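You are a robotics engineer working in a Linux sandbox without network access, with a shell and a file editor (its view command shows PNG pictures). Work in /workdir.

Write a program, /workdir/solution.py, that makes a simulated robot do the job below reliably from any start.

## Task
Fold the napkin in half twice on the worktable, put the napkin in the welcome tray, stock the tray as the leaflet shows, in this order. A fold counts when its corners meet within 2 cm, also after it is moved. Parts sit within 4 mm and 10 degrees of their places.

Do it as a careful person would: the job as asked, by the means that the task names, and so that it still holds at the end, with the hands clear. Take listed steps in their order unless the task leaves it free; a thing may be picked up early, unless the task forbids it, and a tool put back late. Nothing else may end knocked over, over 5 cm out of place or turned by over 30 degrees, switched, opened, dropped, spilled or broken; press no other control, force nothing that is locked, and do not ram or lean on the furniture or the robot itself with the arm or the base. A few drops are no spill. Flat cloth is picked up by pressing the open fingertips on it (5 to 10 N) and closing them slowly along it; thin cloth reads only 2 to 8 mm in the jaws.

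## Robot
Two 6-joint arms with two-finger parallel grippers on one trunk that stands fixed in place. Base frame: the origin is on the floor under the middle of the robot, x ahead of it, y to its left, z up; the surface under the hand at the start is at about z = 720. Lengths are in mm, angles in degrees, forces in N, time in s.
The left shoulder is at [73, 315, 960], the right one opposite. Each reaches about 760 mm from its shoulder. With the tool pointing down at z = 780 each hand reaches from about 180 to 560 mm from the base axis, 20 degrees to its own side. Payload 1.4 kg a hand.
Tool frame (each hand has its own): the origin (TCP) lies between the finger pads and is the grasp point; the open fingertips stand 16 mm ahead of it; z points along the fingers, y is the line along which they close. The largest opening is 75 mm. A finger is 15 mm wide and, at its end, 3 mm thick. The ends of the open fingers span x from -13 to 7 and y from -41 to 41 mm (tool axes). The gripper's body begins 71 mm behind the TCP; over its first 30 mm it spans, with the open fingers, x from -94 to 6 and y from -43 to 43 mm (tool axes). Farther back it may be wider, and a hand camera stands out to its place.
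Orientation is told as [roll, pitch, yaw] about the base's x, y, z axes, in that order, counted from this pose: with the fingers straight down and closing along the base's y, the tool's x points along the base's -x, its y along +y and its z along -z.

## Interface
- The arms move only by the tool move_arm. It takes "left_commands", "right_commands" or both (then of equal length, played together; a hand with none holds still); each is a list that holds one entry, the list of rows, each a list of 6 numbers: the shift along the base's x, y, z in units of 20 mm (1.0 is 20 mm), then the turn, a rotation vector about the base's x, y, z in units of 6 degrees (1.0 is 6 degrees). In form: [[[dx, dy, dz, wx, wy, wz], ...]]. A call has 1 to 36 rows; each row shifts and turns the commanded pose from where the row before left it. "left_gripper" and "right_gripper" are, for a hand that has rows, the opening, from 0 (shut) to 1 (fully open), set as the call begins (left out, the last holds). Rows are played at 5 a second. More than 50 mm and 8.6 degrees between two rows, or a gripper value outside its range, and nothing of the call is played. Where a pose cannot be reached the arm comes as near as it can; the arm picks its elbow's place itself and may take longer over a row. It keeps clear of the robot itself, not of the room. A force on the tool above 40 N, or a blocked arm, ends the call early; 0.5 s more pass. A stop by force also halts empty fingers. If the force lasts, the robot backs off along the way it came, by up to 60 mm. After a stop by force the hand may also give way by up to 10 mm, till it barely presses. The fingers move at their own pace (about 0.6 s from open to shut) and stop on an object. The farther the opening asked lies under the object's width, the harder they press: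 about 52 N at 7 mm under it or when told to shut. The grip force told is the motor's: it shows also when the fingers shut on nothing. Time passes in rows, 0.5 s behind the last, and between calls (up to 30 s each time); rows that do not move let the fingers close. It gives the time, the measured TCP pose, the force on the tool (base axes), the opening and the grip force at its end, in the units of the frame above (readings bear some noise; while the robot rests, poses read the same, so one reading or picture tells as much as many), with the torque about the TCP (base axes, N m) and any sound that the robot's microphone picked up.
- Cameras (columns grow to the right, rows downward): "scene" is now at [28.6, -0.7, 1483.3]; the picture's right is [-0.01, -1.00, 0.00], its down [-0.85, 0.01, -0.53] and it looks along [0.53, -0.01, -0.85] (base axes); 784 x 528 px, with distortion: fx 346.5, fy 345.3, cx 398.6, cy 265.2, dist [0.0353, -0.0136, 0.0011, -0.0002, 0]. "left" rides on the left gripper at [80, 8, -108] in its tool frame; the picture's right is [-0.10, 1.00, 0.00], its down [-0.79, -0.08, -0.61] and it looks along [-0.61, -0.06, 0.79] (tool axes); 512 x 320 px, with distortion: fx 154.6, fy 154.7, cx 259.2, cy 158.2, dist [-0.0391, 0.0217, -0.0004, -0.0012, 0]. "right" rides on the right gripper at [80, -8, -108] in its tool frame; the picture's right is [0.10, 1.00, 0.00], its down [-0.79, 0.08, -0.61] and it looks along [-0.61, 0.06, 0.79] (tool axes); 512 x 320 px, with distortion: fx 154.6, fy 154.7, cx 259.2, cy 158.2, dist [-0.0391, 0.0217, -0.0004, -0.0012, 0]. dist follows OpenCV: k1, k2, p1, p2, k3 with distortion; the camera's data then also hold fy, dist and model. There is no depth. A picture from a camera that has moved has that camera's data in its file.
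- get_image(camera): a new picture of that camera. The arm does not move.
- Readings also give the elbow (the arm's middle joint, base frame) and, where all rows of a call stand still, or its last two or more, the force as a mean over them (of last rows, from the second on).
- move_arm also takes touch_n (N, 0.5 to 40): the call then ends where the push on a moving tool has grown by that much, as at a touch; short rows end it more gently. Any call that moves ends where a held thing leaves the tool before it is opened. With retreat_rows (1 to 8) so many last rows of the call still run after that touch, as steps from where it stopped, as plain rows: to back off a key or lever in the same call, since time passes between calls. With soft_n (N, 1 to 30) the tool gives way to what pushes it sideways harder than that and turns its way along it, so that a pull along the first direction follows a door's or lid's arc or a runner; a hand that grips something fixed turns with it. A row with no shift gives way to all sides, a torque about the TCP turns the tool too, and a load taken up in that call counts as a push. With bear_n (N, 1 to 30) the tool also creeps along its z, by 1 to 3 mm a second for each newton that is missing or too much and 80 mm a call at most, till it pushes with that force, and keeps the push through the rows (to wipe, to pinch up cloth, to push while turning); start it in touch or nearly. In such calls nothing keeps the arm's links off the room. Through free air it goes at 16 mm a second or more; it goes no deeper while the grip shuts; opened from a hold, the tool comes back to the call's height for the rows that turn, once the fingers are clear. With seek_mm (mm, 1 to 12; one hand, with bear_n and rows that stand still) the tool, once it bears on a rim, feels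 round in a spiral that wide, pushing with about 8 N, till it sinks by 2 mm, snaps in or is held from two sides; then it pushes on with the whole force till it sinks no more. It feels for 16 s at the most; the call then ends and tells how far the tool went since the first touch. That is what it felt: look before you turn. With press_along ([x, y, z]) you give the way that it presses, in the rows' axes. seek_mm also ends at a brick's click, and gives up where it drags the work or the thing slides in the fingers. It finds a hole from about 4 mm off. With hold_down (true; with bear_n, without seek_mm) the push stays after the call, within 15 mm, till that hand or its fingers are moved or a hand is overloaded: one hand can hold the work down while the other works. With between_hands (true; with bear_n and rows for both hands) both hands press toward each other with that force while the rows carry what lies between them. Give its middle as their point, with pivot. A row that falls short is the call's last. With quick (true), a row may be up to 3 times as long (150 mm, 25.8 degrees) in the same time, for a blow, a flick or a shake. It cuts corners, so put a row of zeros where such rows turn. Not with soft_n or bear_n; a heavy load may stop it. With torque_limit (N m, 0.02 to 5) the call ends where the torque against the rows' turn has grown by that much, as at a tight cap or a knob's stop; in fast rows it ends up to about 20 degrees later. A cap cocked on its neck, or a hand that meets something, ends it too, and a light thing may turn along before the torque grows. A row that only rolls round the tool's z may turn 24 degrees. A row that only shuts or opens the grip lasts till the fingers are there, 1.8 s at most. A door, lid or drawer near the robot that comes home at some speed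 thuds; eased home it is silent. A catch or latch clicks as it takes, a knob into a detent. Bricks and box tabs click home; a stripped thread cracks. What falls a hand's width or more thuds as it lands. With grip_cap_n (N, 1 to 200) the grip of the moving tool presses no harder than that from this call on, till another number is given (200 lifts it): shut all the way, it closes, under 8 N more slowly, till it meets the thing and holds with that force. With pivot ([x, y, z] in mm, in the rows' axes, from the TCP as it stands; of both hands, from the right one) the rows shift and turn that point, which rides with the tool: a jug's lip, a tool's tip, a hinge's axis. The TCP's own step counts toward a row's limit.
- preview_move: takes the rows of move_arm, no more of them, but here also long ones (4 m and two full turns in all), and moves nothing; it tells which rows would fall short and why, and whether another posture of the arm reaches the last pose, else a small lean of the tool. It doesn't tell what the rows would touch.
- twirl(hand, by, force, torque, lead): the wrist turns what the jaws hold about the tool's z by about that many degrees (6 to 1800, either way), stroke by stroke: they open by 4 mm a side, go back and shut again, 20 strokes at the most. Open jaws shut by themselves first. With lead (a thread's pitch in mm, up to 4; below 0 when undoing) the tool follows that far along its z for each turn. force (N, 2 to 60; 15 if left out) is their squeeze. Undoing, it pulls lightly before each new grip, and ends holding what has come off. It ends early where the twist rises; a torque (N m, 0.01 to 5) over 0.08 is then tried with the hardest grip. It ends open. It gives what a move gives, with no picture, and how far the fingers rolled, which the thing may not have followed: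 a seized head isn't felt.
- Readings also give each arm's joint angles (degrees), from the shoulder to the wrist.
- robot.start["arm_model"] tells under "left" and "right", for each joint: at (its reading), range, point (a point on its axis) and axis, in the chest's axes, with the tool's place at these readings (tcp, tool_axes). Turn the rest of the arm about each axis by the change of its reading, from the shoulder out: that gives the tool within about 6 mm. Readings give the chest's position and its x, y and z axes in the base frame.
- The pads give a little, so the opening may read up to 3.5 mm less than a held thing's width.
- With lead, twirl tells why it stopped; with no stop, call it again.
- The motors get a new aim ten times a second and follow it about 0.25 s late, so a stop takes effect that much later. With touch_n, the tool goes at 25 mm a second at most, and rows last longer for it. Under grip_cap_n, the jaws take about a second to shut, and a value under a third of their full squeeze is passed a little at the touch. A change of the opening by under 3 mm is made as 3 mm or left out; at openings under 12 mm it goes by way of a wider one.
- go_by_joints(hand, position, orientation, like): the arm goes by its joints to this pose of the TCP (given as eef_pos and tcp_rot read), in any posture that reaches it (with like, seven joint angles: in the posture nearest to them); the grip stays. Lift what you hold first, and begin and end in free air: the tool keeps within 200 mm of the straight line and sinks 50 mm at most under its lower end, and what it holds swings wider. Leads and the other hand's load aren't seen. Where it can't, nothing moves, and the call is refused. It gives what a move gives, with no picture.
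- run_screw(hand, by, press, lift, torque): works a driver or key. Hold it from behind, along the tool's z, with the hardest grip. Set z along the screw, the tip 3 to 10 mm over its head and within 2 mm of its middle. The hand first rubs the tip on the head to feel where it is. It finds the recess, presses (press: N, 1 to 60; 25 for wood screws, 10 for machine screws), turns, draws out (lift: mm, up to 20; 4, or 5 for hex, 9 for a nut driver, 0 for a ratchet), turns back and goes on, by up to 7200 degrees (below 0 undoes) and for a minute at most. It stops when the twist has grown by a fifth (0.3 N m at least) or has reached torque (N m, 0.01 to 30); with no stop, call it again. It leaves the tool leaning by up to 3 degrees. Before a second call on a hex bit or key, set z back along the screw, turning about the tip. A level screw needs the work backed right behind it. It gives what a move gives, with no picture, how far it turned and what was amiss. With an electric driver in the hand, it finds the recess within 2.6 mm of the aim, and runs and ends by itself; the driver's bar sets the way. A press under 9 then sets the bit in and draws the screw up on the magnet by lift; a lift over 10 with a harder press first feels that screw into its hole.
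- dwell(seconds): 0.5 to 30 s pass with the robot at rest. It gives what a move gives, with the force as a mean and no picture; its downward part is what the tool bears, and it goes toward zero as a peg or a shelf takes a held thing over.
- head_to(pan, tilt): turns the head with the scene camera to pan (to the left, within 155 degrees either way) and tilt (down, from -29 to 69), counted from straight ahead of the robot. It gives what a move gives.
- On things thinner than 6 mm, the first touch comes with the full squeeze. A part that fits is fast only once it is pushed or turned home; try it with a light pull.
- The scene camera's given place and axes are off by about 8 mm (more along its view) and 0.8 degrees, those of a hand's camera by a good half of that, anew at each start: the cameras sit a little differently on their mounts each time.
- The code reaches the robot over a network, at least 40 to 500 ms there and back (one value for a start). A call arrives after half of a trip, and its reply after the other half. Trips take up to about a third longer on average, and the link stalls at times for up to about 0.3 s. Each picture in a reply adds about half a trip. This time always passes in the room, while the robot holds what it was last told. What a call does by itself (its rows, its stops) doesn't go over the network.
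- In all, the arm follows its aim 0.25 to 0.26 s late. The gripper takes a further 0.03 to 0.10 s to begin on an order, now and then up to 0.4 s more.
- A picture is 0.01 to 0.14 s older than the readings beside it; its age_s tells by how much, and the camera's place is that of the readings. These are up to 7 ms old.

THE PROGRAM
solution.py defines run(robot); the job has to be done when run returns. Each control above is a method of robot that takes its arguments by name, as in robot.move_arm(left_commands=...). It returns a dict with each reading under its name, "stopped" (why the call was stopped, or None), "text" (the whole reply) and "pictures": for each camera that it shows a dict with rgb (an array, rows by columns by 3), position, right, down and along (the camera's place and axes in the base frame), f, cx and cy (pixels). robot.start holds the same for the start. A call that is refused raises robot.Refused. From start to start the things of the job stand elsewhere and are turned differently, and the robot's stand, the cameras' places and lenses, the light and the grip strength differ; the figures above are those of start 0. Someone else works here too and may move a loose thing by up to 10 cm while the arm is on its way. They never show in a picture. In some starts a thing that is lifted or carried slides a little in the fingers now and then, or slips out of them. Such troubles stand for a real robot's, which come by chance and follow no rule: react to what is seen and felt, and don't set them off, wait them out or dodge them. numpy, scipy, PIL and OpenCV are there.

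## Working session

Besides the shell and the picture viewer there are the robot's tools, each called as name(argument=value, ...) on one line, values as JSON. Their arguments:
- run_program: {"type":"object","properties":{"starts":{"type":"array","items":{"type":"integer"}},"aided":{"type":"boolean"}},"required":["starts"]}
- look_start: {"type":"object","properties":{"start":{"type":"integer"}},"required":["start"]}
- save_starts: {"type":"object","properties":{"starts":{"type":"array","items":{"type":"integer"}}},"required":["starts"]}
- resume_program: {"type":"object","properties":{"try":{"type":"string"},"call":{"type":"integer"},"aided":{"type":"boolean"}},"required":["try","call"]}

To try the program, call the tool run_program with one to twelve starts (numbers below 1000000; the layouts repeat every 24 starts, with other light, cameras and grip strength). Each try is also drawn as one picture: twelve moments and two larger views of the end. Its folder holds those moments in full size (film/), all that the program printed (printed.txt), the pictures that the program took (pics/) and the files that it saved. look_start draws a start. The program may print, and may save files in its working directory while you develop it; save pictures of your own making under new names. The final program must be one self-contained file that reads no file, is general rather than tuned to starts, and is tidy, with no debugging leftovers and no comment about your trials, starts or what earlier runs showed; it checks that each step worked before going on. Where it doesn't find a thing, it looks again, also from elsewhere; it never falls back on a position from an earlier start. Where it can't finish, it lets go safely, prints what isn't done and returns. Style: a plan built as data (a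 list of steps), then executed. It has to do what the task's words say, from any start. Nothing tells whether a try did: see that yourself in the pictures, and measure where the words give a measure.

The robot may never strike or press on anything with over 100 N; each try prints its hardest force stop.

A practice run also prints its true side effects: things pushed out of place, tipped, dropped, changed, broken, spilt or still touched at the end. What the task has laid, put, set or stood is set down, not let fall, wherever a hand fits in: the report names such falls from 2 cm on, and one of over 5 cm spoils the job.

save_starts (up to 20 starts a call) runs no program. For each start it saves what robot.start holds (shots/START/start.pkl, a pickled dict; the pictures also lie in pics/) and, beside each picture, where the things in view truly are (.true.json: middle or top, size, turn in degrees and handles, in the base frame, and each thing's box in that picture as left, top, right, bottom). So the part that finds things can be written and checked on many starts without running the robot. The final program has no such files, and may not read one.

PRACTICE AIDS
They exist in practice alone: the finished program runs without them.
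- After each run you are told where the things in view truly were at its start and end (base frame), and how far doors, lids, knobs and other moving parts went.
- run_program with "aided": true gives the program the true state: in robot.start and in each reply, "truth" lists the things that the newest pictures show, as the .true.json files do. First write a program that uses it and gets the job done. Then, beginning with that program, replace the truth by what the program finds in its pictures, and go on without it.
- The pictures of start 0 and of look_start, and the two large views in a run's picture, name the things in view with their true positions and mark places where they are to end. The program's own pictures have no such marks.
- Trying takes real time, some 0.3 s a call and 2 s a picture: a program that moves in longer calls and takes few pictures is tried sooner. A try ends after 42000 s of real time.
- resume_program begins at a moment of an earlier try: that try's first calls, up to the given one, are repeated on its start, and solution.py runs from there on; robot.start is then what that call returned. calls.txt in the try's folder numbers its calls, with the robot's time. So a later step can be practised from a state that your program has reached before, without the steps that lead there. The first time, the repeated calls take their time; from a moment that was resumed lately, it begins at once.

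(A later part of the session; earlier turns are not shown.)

View /workdir/dev/a.png

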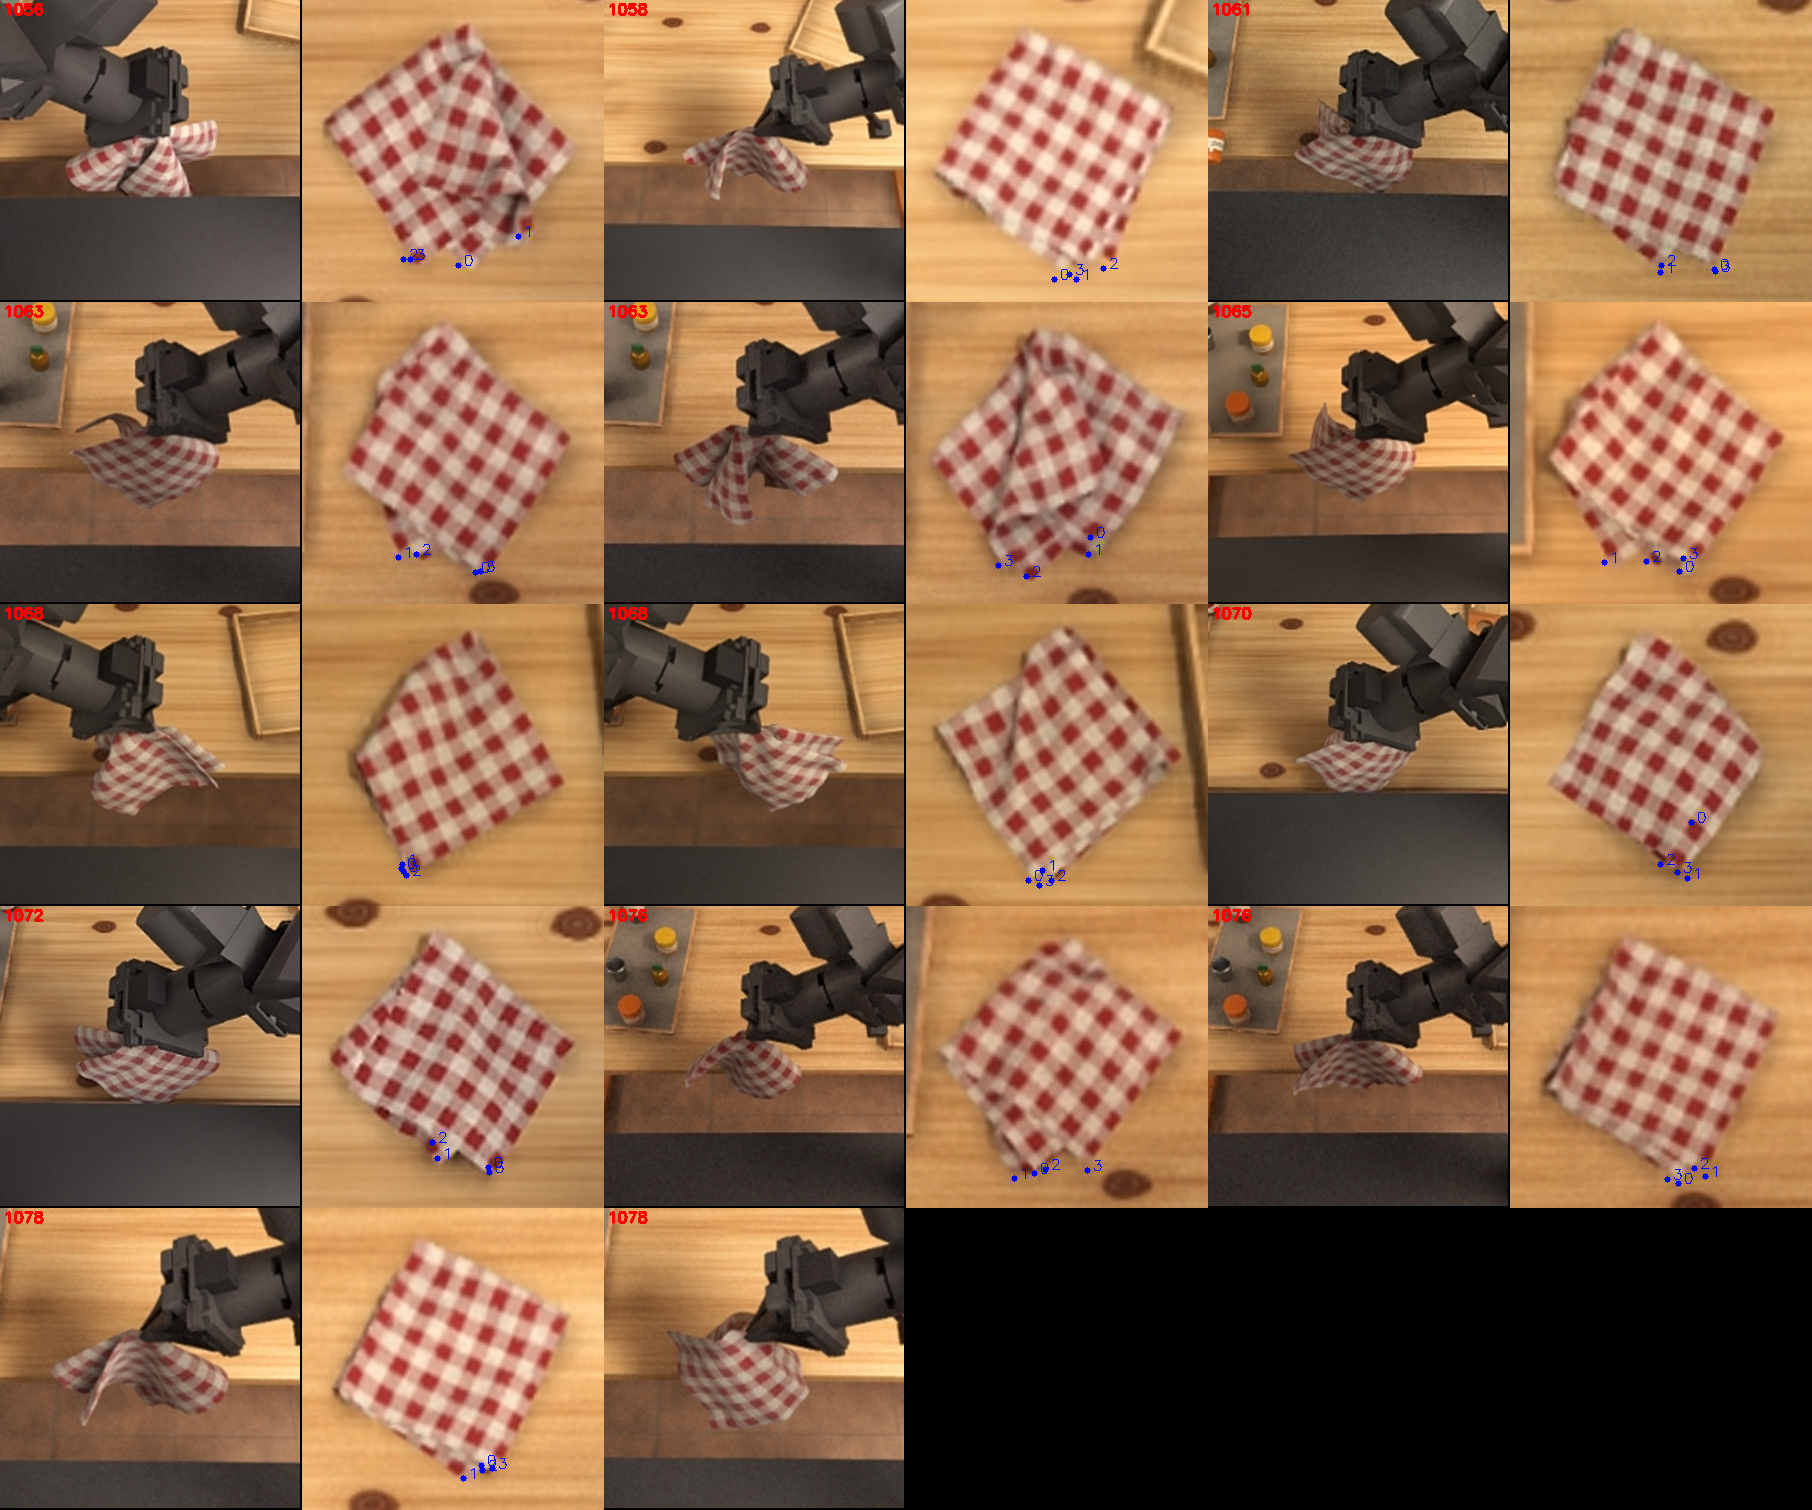

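```bash
cd /workdir/dev; diff src_old19/m_napkin.py src/m_napkin.py | grep '^<' | cut -c3- | head -150
```

```text
SWIVEL_PRESS = 10.0
    With `ridge` the fingers press only till they are that near each other, and then shut on the raised cloth in the air.
    `lead` is how far the hand goes ahead as it lifts and draws the cloth. `anchor` points to a finger that is to stay in place.
    ridge: float = 0.0
    lead: float = 0.0
    rolls: tuple = (0,) * 12
    def stop(self, middle, span, roll=0.0):
        ahead = turn(np.interp(middle[2] - TABLE_Z, [10, 75], [np.pi / 2, 0]) * Y) @ Z
        return {arm: (middle + arm.side * span / 2 * self.across + self.pinches[arm].lead * ahead, turn(np.radians(roll) * Y) @ R)
                for arm, (_, R) in self.rise[-1].items()}
        return [self.stop(point, span, roll) for point, roll in zip(self.slope, self.rolls)]
        for allowed in (1.6, 2.0, 2.5, np.inf):
    def raise_ridge(self, pinches, poses):
        """Pushes the cloth up between the fingers and takes the press off it. Returns the poses of the hands."""
        self.body.grip({arm: pinch.ridge for arm, pinch in pinches.items()}, rows=9, grip_cap_n=60)
        hindmost = min(pinch.lead for pinch in pinches.values())
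        eased = {arm: shifted(pose, 6 * Z) for arm, pose in poses.items()}
        poses = {arm: shifted(pose, (pinches[arm].lead - hindmost) * Z) for arm, pose in eased.items()}
        for goals in (eased, poses):
            for _ in range(3):
                if not self.body.play({arm: arm.along_line(goal) for arm, goal in goals.items()}, pace=6):
                    break
        return poses

        """Presses open fingertips on the cloth, shuts them and lifts. A light press takes the upper layer, a firm one all."""
        if any(pinch.ridge for pinch in pinches.values()):
            poses = self.raise_ridge(pinches, poses)
            HOOK('ridge')
        elif like.anchor is not None:
        top = np.mean([point for point, _ in lay.rise[-1].values()], axis=0)
            self.carry([lay.stop(top, before + step)], pace=10, pressing=True)
                    aside = arm.side * (norm(line) + t * (span - norm(line))) / 2 * heading(bearing(line) + t * spin) + pinch.lead * Z
            lay = Lay(pinches, rise, heading(bearing(line) + spin), widest, slope, rolls)
            try:
                for stop in [stop for apart in {span, widest} for stop in lay.descent(apart)[::-1] + [lay.stop(top, apart)]] + rise:
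                    self.holding(stop)
                if all(self.clear_between(a, b) for a, b in itertools.pairwise(map(self.holding, lay.descent(span)))):
                    return lay
            except Trouble:
                continue
    open_corner = removals = 0
    def measures(self):
        """The lengths of the napkin's sides and the bluntness of its corners, in order."""
        corners = self.in_order(self.cloth)
        return abs(unit(b - a + c - d)[0]) > 0.85 and np.abs(sides - NAPKIN).max() < 13 + self.leeway and max(blunt) < 10 + self.leeway
        sides, blunt = self.measures()
        return (np.abs(sides - [151, 142, 151, 147]) < 8.5 + self.leeway).all() and blunt[self.open_corner] < 12 + self.leeway
        x = max(near - 55, 204)
                ((x, hanging + 45), (x, hanging - dip), (near + 25, 0.6 * (hanging - dip)), (end[0] - 40, 16), (end[0], 6))]
    def swivels(self, middle, closed):
        """Ways for both hands to turn the strip under their fingertips, so that one end points at the robot."""
        choices, taken = [], self.taken()
        for angle, way, x, y in itertools.product((60, 75, 90), (1, -1), range(165, 211, 15), range(-140, 141, 20)):
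            place, spin = np.array([self.table.low[0] + x, y, TABLE_Z]), wrap(way * angle - bearing(closed))
            choices.append((norm(place - middle) + 3 * (90 - angle) + 0.5 * abs(spin) + 0.5 * abs(y) + x, place, spin, way))
        for spare, (_, place, spin, way) in itertools.product((12, -10, -30), sorted(choices, key=lambda choice: choice[0])):
            stops = [(middle + t * (place - middle), bearing(closed) + t * spin) for t in np.linspace(0, 1, 7)]
            stops[-1] = place, stops[-1][1] + 5 * np.sign(spin)
            if all(patch_of_table(point, heading(yaw), HALF + spare, NAPKIN + spare).distance(taken).min() > 0 for point, yaw in stops[:1:-1]):
                across = HALF / 2 * heading(bearing(closed) + spin)
                if self.abreast(self.across_strip(place + across, place - across), range(20, 46, 5)):
                    yield self.presses(stops)

    def presses(self, stops):
        """The hands' ways for moving the strip through stops of its middle and its heading."""
        def ways(arm):
            points = [point + arm.side * (95 + 0.5 * k) * heading(yaw + 90) for k, (point, yaw) in enumerate(stops)]
            start = bearing(points[3] - arm.chain.base) - stops[3][1]
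            for change, lean in itertools.product((0, -20 * arm.side), (0, 10, 20, 30, 40)):
                way = [Pinch(point, start + change + yaw, 20, lean) for point, (_, yaw) in zip(points, stops)]
                if all(self.can_press(arm, pinch) for pinch in way[::-1]):
                    yield way, [arm.shape(arm.joints(pinch.pose), 20) for pinch in way]

        for choice in sorted(itertools.product(*map(ways, self.arms)), key=lambda choice: sum(way[0].lean for way, _ in choice)):
            both, shapes = zip(*choice)
            if min(map(gap_between, *shapes)) > ARM_GAP:
                return dict(zip(self.arms, both))
        return None

    def swivel(self):
        cloth, (a, b, c, d) = self.cloth, self.in_order(self.cloth)
        ways = self.planned(functools.partial(self.swivels, cloth.middle, np.cross(unit(c - b + d - a), Z)), 'there is no room to turn the napkin')
        self.handlings += 1
        HOOK('plan', {arm: way[0] for arm, way in ways.items()})
        poses = self.approach({arm: way[0] for arm, way in ways.items()})
        self.body.move({arm: [pose] for arm, pose in poses.items()}, pace=8, rest=3, push=dict.fromkeys(ways, -SWIVEL_PRESS * Z), pressing=True)
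        self.body.move({arm: [pinch.pose for pinch in way[1:]] for arm, way in ways.items()}, pace=14, bear=-SWIVEL_PRESS * Z)
        self.let_go(self.arms, 20)
        way = ways[self.left]
        self.grips = [np.mean(self.grips, axis=0) + turn(np.radians(way[-1].yaw - way[0].yaw) * Z) @ ((b + c) / 2 - cloth.middle)]

        self.lay(self.planned(lambda: (lay for least in (10, 20, -25) for lay in self.folds(self.abreast(wishes, range(least, 41, 5)), NAPKIN, 235)),
    @staticmethod
    def across_strip(closed, free):
        """Pinches that raise both layers of the strip between a point of its closed edge and one of its hems."""
        across = unit(free - closed)
        return [Pinch(closed + 14 * across, bearing(across), 44, press=10, exact=True, lead=15),
                Pinch(free - 19 * across, bearing(across), 74, press=20, exact=True, ridge=26, lead=-15)]
        a, b, c, d = self.in_order(self.cloth)
        closed, free = self.cloth.on_border([(b + c) / 2, (a + d) / 2], unit(c - b + d - a))
        HOOK('note', ('snap', [round(norm(p - q), 1) for p, q in zip((closed, free), [(b + c) / 2, (a + d) / 2])]))
        self.lay(self.planned(lambda: self.folds(self.abreast(self.across_strip(closed, free), range(20, 46, 5)), HALF, 210),
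                              'there is no room to fold the napkin again'))
        self.layers, self.open_corner = 4, 3 if free[1] > closed[1] else 0

    def inside_corners(self, cloth, by):
        """The point that lies so far inside the stack of the four corners."""
        corner = self.in_order(cloth)[self.open_corner]
        return corner + by * unit(cloth.middle - corner)

    def pat(self):
        """Presses the stack of corners flat."""
        point = self.inside_corners(self.cloth, 12)
        pinches = first((self.choose_pinches({arm: Pinch(point, 0, 8)}, 80) for arm in sorted(self.arms, key=lambda arm: -arm.side * point[1])),
                        'no hand reaches the corners')
        HOOK('plan', pinches)
        for arm, pose in self.approach({arm: replace(pinch, point=point + 15 * Z) for arm, pinch in pinches.items()}).items():
            self.body.move({arm: [shifted(pose, -12 * Z)]}, pace=6, rest=3, push={arm: -10 * Z}, pressing=True)
            self.body.call('dwell', seconds=2)
            self.body.move({arm: [self.raised(arm, pose, 45)]}, pace=12)
        """Takes the upper layer near its corners and hangs the napkin from there."""
        corners = self.in_order(cloth)
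        stack, closed = corners[self.open_corner], corners[3 - self.open_corner]
        along = unit(closed - stack)
        inward = unit(corners[1] - corners[0] + corners[2] - corners[3])
        wishes = [Pinch(stack + 22 * along + 32 * inward, bearing(along), 36), Pinch(closed - 12 * along + 32 * inward, bearing(along), 44)]
        if self.tray.hull.distance(cloth.middle) > 60:
            yield from self.drawn_out(dict(zip(self.arms, sorted(wishes, key=lambda wish: -wish.point[1]))), 1, 20)
            point = self.inside_corners(cloth, by)
    def drag_way(self, pinch, middle, tray, way):
        """The stops that draw the folded napkin over the rim, so that it enters the tray along `way`."""
        start, end = pinch.point, tray.bed + 52 * way
        knee = tray.bed - min(190, 0.6 * norm(flat(tray.bed - start))) * way
        t = np.linspace(0, 1, 60)[:, None]
        curve = (1 - t) ** 3 * start + 3 * t * (1 - t) * knee + t ** 3 * end
        marks = np.r_[0, np.cumsum(np.linalg.norm(np.diff(curve, axis=0), axis=1))]
        stops, behind, yaw = [], middle, pinch.yaw
        for last, point in itertools.pairwise(resampled(curve, marks, np.linspace(0, marks[-1], int(marks[-1] / 30) + 2))):
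            yaw += wrap(bearing(point - behind) - bearing(last - behind))
            behind = point - unit(flat(point - behind)) * 1.3 * norm(start - middle)
            over = np.interp(tray.hull.distance(at_height(point, TABLE_Z)), [30, 120], [RIM_Z + 28, TABLE_Z + DRAG_HEIGHT])
            stops.append((at_height(point, min(over, RIM_Z + 12 + 0.2 * norm(flat(point - end)))), yaw))
        return stops + [(at_height(end + 6 * way, BED_Z + 8), yaw)]

    def by_last_fold(self):
        """A pinch with one finger on the folded napkin, against which the other one sweeps up the last fold."""
        _, b, c, _ = self.in_order(self.cloth)
        inward = np.cross(Z, unit(c - b))
        return Pinch((b + c) / 2 + 10 * inward, bearing(c - b), 40, press=10, squeeze=20, anchor=inward)
    def put_in_tray(self):
```

```bash
cd /workdir/dev; cat k1.py; cat hl.py; cat rl.sh; cat variants.txt
```

```text
from hl import *
def kite(w,o,inset=14,opening=44,press=10,lean=35,tilt=35,lat=40,dip=90,roll=20,dry=False,then=None):
    a,b,c,d=w.in_order(w.cloth); closed,free=w.cloth.on_border([(b+c)/2,(a+d)/2],unit(c-b+d-a)); across=unit(free-closed)
    s=np.sign(across[1]); arm=w.right if s>0 else w.left
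    P=w.choose_pinches({arm:Pinch(closed+inset*across,bearing(across),opening,press=press,exact=True)},0,(lean,)); p=P[arm]
    near=w.table.low[0]
    for dp,y,rolls in itertools.product((dip,60,-15),sorted(w.tracks(206,260),key=lambda y:abs(y-p.point[1]-s*lat))[:5],((0,0,0),(15,20,15),(30,35,30))):
        way=w.over_edge(np.array([near+245,y,TABLE_Z]),195,dp); top=at_height((p.point+lat*across+way[0])/2,way[0][2])
        rise=[{arm:(p.point+(top-p.point)*[t,u,h],tool(p.yaw+t*(90*s-p.yaw),p.lean-k*tilt))} for t,u,h,k in((0,.15,.3,.4),(.2,.5,.55,.8),(.5,.85,.8,1),(1,1,1,1))]
        down=[{arm:(q,turn(np.radians(r)*Y)@rise[-1][arm][1])} for q,r in zip(way,(*rolls,roll,roll))]
        try: [w.holding(st) for st in down+rise]; log('RES plan',dp,y,rolls); break
        except Trouble: pass
    if dry:
        print(dp,y,rolls)
        for st in rise+down: print([np.degrees(turn_of(q[1]@st[k][1].T)).round() for k,q in w.holding(st).items()])
        return
    keep(w.overview(),'scene'); part_hooks(w,nap_hooks(w)); sol.HOOK('plan',P)
    def snap(tag):
        keep(w.body.picture('scene').placed(w.head.p,w.head.R),'stage',stage=tag); C=OC(); keep(w.glance(arm),'hstage',stage=tag)
        log('RES',tag,max(gaps()),(C[o]-nib_of(arm.pose)).T.astype(int).tolist(),arm.opening)
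    w.pinch(P); w.carry(rise[:2],pace=28); snap('half'); w.carry(rise[2:]+down[:1],pace=25,rest=3); snap('hang')
    w.carry(down[1:3],pace=18,loaded=True); snap('edge'); w.carry(down[3:],pace=18,loaded=True); snap('down'); w.let_go([arm]); w.see_cloth(); C=OC()
    log('RES end',max(gaps()),(C[o]-C.mean(0)).T.astype(int).tolist())
STATES={960:('095_start960/fold2_171',[0,3,2,1])}
@guarded
def run(robot):
    st,k=variant(); n,o=STATES[st]
    kite(restored(Job,robot,f'/workdir/runs/{n}.pkl'),o,**k)
if __name__=='__main__':
    kite(restored(Job,None,'/workdir/runs/095_start960/fold2_171.pkl'),0,dry=True)
def drag(w,pinch,middle,tray,way,ahead):
    start,end=pinch.point,tray.bed+ahead*way
    knee=tray.bed-min(190,0.6*norm(flat(tray.bed-start)))*way
    t=np.linspace(0,1,60)[:,None]; curve=(1-t)**3*start+3*t*(1-t)*knee+t**3*end
    marks=np.r_[0,np.cumsum(np.linalg.norm(np.diff(curve,axis=0),axis=1))]; stops,behind,yaw=[],middle,pinch.yaw
    for last,point in itertools.pairwise(resampled(curve,marks,np.linspace(0,marks[-1],int(marks[-1]/30)+2))):
        yaw+=wrap(bearing(point-behind)-bearing(last-behind)); behind=point-unit(flat(point-behind))*1.3*norm(start-middle)
        over=np.interp(tray.hull.distance(at_height(point,TABLE_Z)),[30,120],[RIM_Z+28,TABLE_Z+DRAG_HEIGHT])
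        stops.append((at_height(point,min(over,RIM_Z+12+0.2*norm(flat(point-end)))),yaw))
    return stops+[(at_height(end+6*way,BED_Z+8),yaw)]
def tray(w,o,kind='i',deep=40,opening=52,press=10,squeeze=20):
    arm=w.right; part_hooks(w,nap_hooks(w)); cloth=w.see_cloth(); tray=w.tray; C0=OC()
    K=cloth.corners(); k=K[:,0].argmax(); O=K[k]; inward=unit(cloth.middle-O)
    if kind=='i': wish=Pinch(O+(deep-opening/2)*inward,bearing(inward)+90,opening,press=press,squeeze=squeeze,anchor=inward)
    else:
        u=unit(K[(k+(1 if kind=='l' else -1))%4]-O); n=np.cross(Z,u); n*=np.sign(n@inward); wish=Pinch(O+20*u+10*n,bearing(u),40,press=press,squeeze=squeeze,anchor=n)
    def snap(tag):
        keep(w.body.picture('scene').placed(w.head.p,w.head.R),'stage',stage=tag); C=OC(); keep(w.glance(arm),'hstage',stage=tag); f=unit(flat(C.mean(0)-nib_of(arm.pose))); D=(C-C[o[3]])[o]
        log('RES',tag,max(gaps()),(D@f).round(),(D@np.cross(Z,f)).round(),D[:,2],arm.opening)
    choices=[]
    for (pinch,_),k,off in itertools.product(w.pinch_options(arm,wish,10,range(0,41,5)),range(4),(0,-15,15)):
        way=heading(tray.yaw+45+off+90*k); veer=abs(wrap(bearing(way)-bearing(tray.bed-pinch.point)))
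        if veer<75: choices.append((pinch.cost+(veer/40)**2+(off/20)**2+(wrap(bearing(way)-bearing(-inward))/70)**2,pinch,way))
    for _,pinch,way in sorted(choices,key=lambda c:c[0]):
        stops=drag(w,pinch,cloth.middle,tray,way,72)
        for follow,roll in itertools.product((1.0,0.7),(20,0)):
            plan=[{arm:(point,turn(np.radians(roll)*max(0,(i+4-len(stops))/3)*np.cross(Z,way))@tool(pinch.yaw+follow*(yaw-pinch.yaw),pinch.lean*max(1-i/4,0)))} for i,(point,yaw) in enumerate(stops)]
            try: [w.holding(s,(7.,)) for s in plan]
            except Trouble: continue
            sol.HOOK('plan',{arm:pinch}); log('RES',bearing(way),follow,roll,pinch.yaw,pinch.lean,stops[-1][1]); snap('start')
            w.pinch({arm:pinch},DRAG_HEIGHT); snap('hang'); n=len(plan)*3//5
            w.carry(plan[:n],pace=14,loaded=True); snap('rim'); w.carry(plan[n:],pace=14,loaded=True); snap('down'); w.let_go([arm],26); w.see_cloth(); log('RES end',max(gaps())); return
@guarded
def run(robot):
    st,k=variant(); n,o=STATES[st]
    (tray if 'kind' in k else kite)(restored(Job,robot,f'/workdir/runs/{n}.pkl'),o,**k)
"""logging for the real flow: truth is used for the logs alone"""
from hs import *
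import hs
KN={'schnapps flask':FLASK,'cranberry jam jar':CRANBERRY,'apricot jam jar':APRICOT,'little honey jar':HONEY,'pewter cup':CUP,'souvenir cow bell':BELL,'wooden heart':HEART}
OFF=np.zeros(3)
def tpart(kind,near):
    T=[t for t in STATE['truth'] or [] if KN.get(t['name']) is kind and 'centre' in t]
    return min(T,key=lambda t:norm(t['centre']+OFF-near)) if T else None
def perr(p):
    t=tpart(p.kind,p.middle)
    if not t: return '?'
    return f"{p.middle-t['centre']-OFF} tilt {np.degrees(np.arccos(clamp(p.pose[1][2,2]))):.0f}/{t['tilt']}"
def toff(kind,pocket,near):
    t=tpart(kind,near); y=truth('welcome tray')
    if not(t and y): return '?'
    T=Tray(np.array(y['centre'],float),y['yaw']); s=Tray.seat(T.rack,pocket)[0]
    return f"{np.array(t['centre'])-s-kind.height/2*Z} tilt {t['tilt']}"+(f" yaw {wrap(t['yaw']-y['yaw'],180):.0f}" if kind.slab else '')
def part_hooks(w,other=None):
    def hook(tag,*a):
        if tag=='sight':
            p,s,v=a; log('SIGHT',p.kind.name,'err',perr(s),'moved',s.middle-p.middle,f'score {s.score:.0f} fit {s.fit:.2f}'); STATE['pics'][-1].update(parts=[s],what='sight')
        elif tag=='atpick':
            arm,pick,mv=a; STATE['mv']=mv; log('PICK',arm.name,mv.hold.kind.name,'ypl',ypl(pick.pose[1]),'w',mv.hold.width,'pad',mv.hold.pad[2],'open',pick.opening,f'cost {mv.cost:.1f}','err',arm.pose[0]-pick.pose[0],'goal',mv.goal.pocket,mv.goal.pose[0])
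        elif tag=='inhand':
            h,foot,fit,v,pose,hand=a; p=replace(h,foot=foot).part_at(pose)
            log('  inhand',f'fit {fit:.2f}','shift',foot[0]-h.foot[0],'turn',np.degrees(turn_of(foot[1]@h.foot[1].T)),'err',perr(p))
            if STATE['pics'][-1]['view'] is not v: keep(v,'glance',pose=pose)
            STATE['pics'][-1].update(parts=[p],what='inhand',hold=h,hand=hand,tool=pose)
        elif tag=='level': log('  level',a[0])
        elif tag=='rack':
            r,fit,v,b=a; log('  rack',f'fit {fit:.2f}',r[0]-w.tray.rack[0],np.degrees(turn_of(r[1]@w.tray.axes.T))); STATE['pics'][-1]['view'] is v and STATE['pics'][-1].update(rack=r,seated=dict(w.seated))
        elif tag=='off': mv=STATE['mv']; log('  OFF',a[0],'true',toff(mv.hold.kind,mv.goal.pocket,a[1].pose[0]))
        elif tag in('down','over','rim') and len(a)>1:
            f=unit(flat(-a[1][1]@a[0].camera.p)); d=a[0].pose[0]-a[1][0]; log('  '+tag.upper(),np.array([d@f,d@np.cross(Z,f),d[2]]),'F',a[0].force)
        elif tag=='set': log('  SET',a[0].hold.part_at(a[0].pose).pose[0]-a[1][0],'F',a[0].force)
        elif tag=='kept': log('  KEPT',round(angle_between(a[0].foot[1],a[1].foot[1])),a[1].foot[0]-a[0].foot[0])
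        elif tag=='inpocket':
            s,seat,v,pocket=a; keep(v,'glance',what='seated',parts=[s],seat=seat,pocket=pocket,hand=w.right.own_pixels(),seated=dict(w.seated)); R=seat[1].T@s.pose[1]
            log('INPOCKET',s.kind.name,sits_in(s,seat),s.pose[0]-seat[0],f'tilt {np.degrees(np.arccos(clamp(R[2,2]))):.0f} yaw {wrap(bearing(R[:,0]),180):.0f} fit {s.fit:.2f} score {s.score:.0f} true',toff(s.kind,pocket,s.middle))
        elif tag=='seated': log('SEATED',a[0].name); dump()
        elif tag=='final': p,k=a; log('FINAL',p.kind.name,f'{p.fit:.2f} {p.score:.0f}',toff(p.kind,k,p.middle))
        elif tag=='trouble': log('TROUBLE',a[0],[l.split('in ')[-1] for l in traceback.format_exc().split('\n') if 'File' in l][-4:]); dump()
        elif other: other(tag,*a)
    sol.HOOK=hook
_obs=Worker.observe
def obs(s):
    t0=time.process_time(); _obs(s); T=[t for t in STATE['truth'] or [] if t['name']=='worktable']
    if T: OFF[:2]=(s.table.low+s.table.high)/2-T[0]['top'][:2]
    y=truth('welcome tray'); STATE['pics'][-1].update(parts=list(map(replace,s.loose)),cloth=s.cloth,tray=s.tray)
    bad=[f'{p.kind.name[:5]} {p.score:.0f} {perr(p)}' for p in s.loose if p.score<SURE or not tpart(p.kind,p.middle) or norm(p.middle-tpart(p.kind,p.middle)['centre']-OFF)>8] if y else [f'{p.kind.name[:5]} {p.score:.0f} {p.middle}' for p in s.loose if p.score<SURE]
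    log(f'OBSERVE cpu {time.process_time()-t0:.1f}',*([ 'tray',(s.tray.centre-y['centre']-OFF)[:2],round(wrap(s.tray.yaw-y['yaw']),1),y['centre'][:2],y['yaw']] if y else []),*bad)
Worker.observe=obs
hs.nap=lambda *a:None
def store(w,name):
    r=w.body.robot; w.body.robot=w.body.last=None; pickle.dump((w.__dict__,OFF),open(name+'.pkl','wb')); w.body.robot=r; log('SAVED',name,'after call',STATE['n'])
def restored(cls,robot,path):
    w=cls.__new__(cls); w.__dict__,OFF[:]=pickle.load(open(path,'rb')); w.body.robot=robot; return w
Kind.__reduce__=lambda k:(kind_named,(k.name,))
def kind_named(n): return [k for k in KN.values() if k.name==n][0]

def nap_state():
    t=truth('napkin')
    if not t or 'own_corners' not in t: return '?'
    oc=OC(); xy=max(norm((a-b)[:2]) for a in oc for b in oc)
    return f"gaps {gaps()} xy {xy:.0f} z {(oc[:,2]-720).round().astype(int).tolist()}"
def nap_hooks(w):
    def hook(tag,*a):
        if tag=='plan':
            STATE['P']=a[0]; [p for p in STATE['pics'] if p['tag']=='scene'][-1].update(pinches=list(a[0].values())); log('PLAN',w.handlings,[(x.name[0],p.point.round(),round(p.yaw),p.lean) for x,p in a[0].items()])
        elif tag=='note': log('NOTE',a[0])
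        elif tag=='stripes': STATE['stripes']=a
        elif tag=='miss':
            when,arm,pinch,miss=a; amp,patch,v=STATE['stripes']; keep(v,'stripes',what=when,patch=patch,miss=miss,pose=arm.pose,pinch=pinch,opening=arm.opening); d=nib_of(arm.pose)-pinch.point
            log(f'  MISS {when} {arm.name} op {pinch.opening} {miss:.1f} amp {amp:.2f} believed {d@heading(pinch.yaw+90):.1f} along {d@heading(pinch.yaw):.1f} z {d[2]:.1f} roll {np.degrees(arm.pose[1][2,1]):.1f}')
        elif tag in('shut','lifted') and any(p.exact for p in STATE.get('P',{}).values()): log('  ',tag,*[f'{x.name[0]} open {x.opening}' for x in STATE['P']])
        elif tag=='did':
            STATE['pics'][-1].update(what=a[0].work.__name__,ok=a[1]); log('DID',a[0].work.__name__,a[1],nap_state()); dump()
    return hook
_see=ClothWork.see_cloth
def see_cloth(s):
    c=_see(s); STATE['pics'][-1].update(grips=list(s.grips),layers=s.layers,seen=True)
    try: m=s.measures(*[NapkinWork.from_tip]*(s.layers==4)); log('CLOTH',f'area {c.area/NAPKIN**2:.2f} sides',m[0].round(),'blunt',m[1].round(),nap_state())
    except Exception as e: log('CLOTH',e)
    return c
ClothWork.see_cloth=see_cloth
#!/bin/bash
for d in $(ls -d /workdir/runs/*_start* | sort | tail -$1); do echo "== $(basename $d)"; grep -E "VARIANT|RES|MISS press|Trace|Error|stopped" $d/log.txt | sed -E 's/^\[[0-9]+ [0-9]+s ([0-9]+)r\]/\1/; s/ +/ /g; s/amp [0-9.]+ //' | cut -c1-150; done
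```

```bash
cd /workdir/dev; sed -n '/^class Body/,$p' src/c_arms.py; grep -n "def \|^class " src/k_hands.py src/g_cloth.py | cut -c1-150
```

```text
class Body:
    """The robot: moves in true poses, and pictures with their true cameras."""

    def __init__(self, robot):
        self.robot = robot
        self.left, self.right = Arm('left', robot.start), Arm('right', robot.start)
        self.arms = (self.left, self.right)

    def call(self, control, **arguments):
        try:
            reply = getattr(self.robot, control)(**arguments)
        except self.robot.Refused as refusal:
            raise Trouble(f'{control} was refused: {refusal}')
        if 'left_eef_pos' in reply:
            for arm in self.arms:
                arm.update(reply)
        return reply

    def picture(self, camera):
        return View(self.call('get_image', camera=camera)['pictures'][camera])

    def play(self, tracks, pace=35.0, rest=1, grips=None, push=None, bear=None, pressing=False, loaded=False, **options):
        """Plays joint tracks together, at about `pace` mm a row. Returns why they ended early, if they did.

        The forces in `push` are built up in the rows of `rest`. With `pressing` a push that the hands already exert is kept.
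        `loaded` hands may be held back by what they touch.
        """
        efforts = {arm: arm.effort(track, pace) for arm, track in tracks.items()}
        n = int(np.ceil(1.2 * max(e[-1] for e in efforts.values())))
        t = np.linspace(0, 1, n + 1)
        t = np.r_[t - 0.1 * np.sin(2 * np.pi * t) * min(1, 6 / n), np.ones(rest)]
        paths = {arm: resampled(track, efforts[arm], t * efforts[arm][-1]) for arm, track in tracks.items()}
        commands = {arm: arm.commands(path, pressing, bear) for arm, path in paths.items()}
        if push is not None:
            for arm, c in commands.items():
                c[-rest:] += np.linspace(0, 1, rest + 1)[1:, None] * arm.strain(tracks[arm][-1], push[arm])
        while True:
            rows = {arm: rows_between([arm.chain.pose(q) for q in c]) for arm, c in commands.items()}
            too_long = np.flatnonzero(np.any([(np.linalg.norm(r[:, :3], axis=1) > 2.4) | (np.linalg.norm(r[:, 3:], axis=1) > 1.4)
                                              for r in rows.values()], axis=0))
            if not len(too_long):
                break
            commands = {arm: np.insert(c, too_long + 1, (c[too_long] + c[too_long + 1]) / 2, axis=0) for arm, c in commands.items()}
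        count = len(next(iter(rows.values())))
        for part in np.array_split(np.arange(count), (count + 35) // 36):
            arguments = {arm.name + '_commands': [r[part].tolist()] for arm, r in rows.items()}
            arguments.update({arm.name + '_gripper': float(np.clip(g / FULL_OPENING, 0, 1)) for arm, g in (grips or {}).items() if arm in tracks})
            reply = self.call('move_arm', **arguments, **options)
            if reply['stopped'] or 'out of reach' in reply['text']:
                for arm in tracks:
                    arm.lag = np.zeros(6)
                return reply['stopped'] or SHORT
        for arm in tracks:
            arm.lag = commands[arm][-1] - arm.q
            if not pressing and not loaded and bear is None:
                steps = np.diff(paths[arm][max(n - 4, 0):n + 1], axis=0)
                last = steps.sum(0)
                sure = (np.abs(last) > np.radians(1.0)) & (np.abs(steps).sum(0) < 1.01 * np.abs(last))
                give = np.radians(0.3)
                middle, half = np.where(sure, np.sign(last) * SLACK, 0), np.where(sure, give, SLACK + give)
                arm.lag = np.clip(arm.lag, middle - half, middle + half)
        return None

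    def follow(self, tracks, **options):
        """Plays joint tracks that have to run to about their end."""
        for _ in range(3):
            why = self.play(tracks, **options)
            if why != SHORT:
                break
            if all(norm(arm.chain.pose(track[-1])[0] - arm.read[0]) < 25 for arm, track in tracks.items()):
                return
            passed = {arm: min(np.abs(track - arm.q).max(1).argmin() + 1, len(track) - 1) for arm, track in tracks.items()}
            tracks = {arm: arm.along_joints(*track[passed[arm]:]) for arm, track in tracks.items()}
        if why:
            raise Trouble(why)

    def move(self, ways, **options):
        """Straight moves through poses, for one arm or both."""
        self.follow({arm: arm.along_line(*poses) for arm, poses in ways.items()}, **options)

    def settle(self, goals, within=1.0, rounds=4, upright=0.5, degrees=1.5):
        """Small moves until the hands are at their goals. `upright` weighs errors in height."""
        stiffness = np.r_[1, 1, upright, [np.degrees(within / degrees)] * 3]
        for _ in range(rounds):
            errors = {arm: np.r_[goal[0] - arm.pose[0], turn_of(goal[1] @ arm.pose[1].T)] * stiffness
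                      for arm, goal in goals.items()}
            commands = {arm: arm.fine_command(goals[arm], stiffness) for arm, e in errors.items()
                        if max(norm(e[:3]), norm(e[3:])) > within}
            arguments = {}
            for arm, command in commands.items():
                path = np.linspace(arm.q + arm.lag, command, 3)
                if np.abs(path[-1] - path[0]).max() > 1e-4:
                    rows = rows_between([arm.chain.pose(q) for q in path[[0, 1, 2, 2]]])
                    arguments[arm.name + '_commands'] = [rows.tolist()]
            if not arguments:
                return
            stopped = self.call('move_arm', **arguments)['stopped']
            for arm, command in commands.items():
                arm.lag = np.zeros(6) if stopped else np.clip(command - arm.q, -2 * SLACK, 2 * SLACK)

    def grip(self, openings, rows=2, **options):
        arguments = {}
        for arm, opening in openings.items():
            arguments[arm.name + '_commands'] = [[[0.0] * 6] * rows]
            arguments[arm.name + '_gripper'] = float(np.clip(opening / FULL_OPENING, 0, 1))
        return self.call('move_arm', **arguments, **options)

    def bear_down(self, arm, force, rows, **options):
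        """Lets a hand sink till it pushes with a force."""
        reply = self.call('move_arm', **{arm.name + '_commands': [[[0.0] * 6] * rows]}, bear_n=force, press_along=[0, 0, -1], **options)
        arm.lag = np.zeros(6)
        return reply

    def look(self, arm, table, covered):
        """A hand's picture with its true camera. Its match with the map teaches the arm where it is."""
        given = self.picture(arm.name)
        R = given.R @ arm.camera.R.T
        read = given.p - R @ arm.camera.p, R
        if arm.opening > FULL_OPENING - 0.5 and len(arm.backdrops) < 16:
            arm.fit_mount(given.rgb)
        guess = arm.view_from(arm.to_true(read), given)
        settled = len(arm.fixes) > 2
        view, fit, spread = table.locate(guess, covered, not arm.fixes)
        if arm.fixes and fit < 0.6:
            view, fit, spread = max((view, fit, spread), table.locate(guess, covered, True), key=lambda match: match[1])
        close = norm(view.p - guess.p) < 25 and angle_between(view.R, guess.R) < 3
        self.last_fit = fit, view, guess, spread
        if fit > 0.62 and (close or not settled or fit > 0.8):
            arm.fixes.append((read, view, spread * (0.3 / (1.1 - fit)) ** -2))
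            arm.weights = None
        return arm.view_from(arm.to_true(read), given)
src/k_hands.py:10:def nib_of(pose):
src/k_hands.py:14:def by_nib(point, R):
src/k_hands.py:18:class Worker:
src/k_hands.py:21:    def __init__(self, robot):
src/k_hands.py:28:    def parts(self):
src/k_hands.py:31:    def things(self, but=None):
src/k_hands.py:34:    def solids(self, but=None):
src/k_hands.py:37:    def floor(self, points):
src/k_hands.py:40:    def covered(self, eye):
src/k_hands.py:44:    def other(self, arm):
src/k_hands.py:47:    def room(self, arm, q, opening):
src/k_hands.py:52:    def leaned(self, arm, point, R, margin=7.0, least=-30, room=-1e3, opening=30.0):
src/k_hands.py:63:    def gap(poses, opening):
src/k_hands.py:68:    def raised(self, arm, pose, by):
src/k_hands.py:75:    def tracks_apart(self, tracks):
src/k_hands.py:85:    def way_over(self, arm, goal, aside):
src/k_hands.py:96:    def part_hands(self):
src/k_hands.py:109:    def travel(self, goals, grips=None):
src/k_hands.py:116:    def go_over(self, goals, grips):
src/k_hands.py:134:    def parking(*arms):
src/k_hands.py:139:    def park(self):
src/k_hands.py:143:    def overview(self):
src/k_hands.py:146:    def look(self, arm):
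src/k_hands.py:149:    def glance(self, arm):
src/k_hands.py:153:    def survey(self, *kinds):
src/k_hands.py:181:    def find_large_things(self, view):
src/k_hands.py:187:    def observe(self):
src/k_hands.py:206:    def cloth_in(self, view):
src/g_cloth.py:8:class Bend:
src/g_cloth.py:17:    def inward(self):
src/g_cloth.py:21:    def hold(self):
src/g_cloth.py:28:class Cloth:
src/g_cloth.py:39:    def phase(self, point, across):
src/g_cloth.py:45:    def on_border(self, points, across):
src/g_cloth.py:52:    def area(self):
src/g_cloth.py:56:    def middle(self):
src/g_cloth.py:60:    def corners(self):
src/g_cloth.py:76:    def sides(self):
src/g_cloth.py:81:    def bends(self):
src/g_cloth.py:94:    def alignment(self, indices, way):
src/g_cloth.py:98:    def squareness(self, bend):
src/g_cloth.py:104:    def hems(self):
src/g_cloth.py:117:    def far_sides(self):
src/g_cloth.py:123:def stripe_phase(view, hidden_by, point, across):
src/g_cloth.py:136:def find_cloth(view, table, ignored, height):
```

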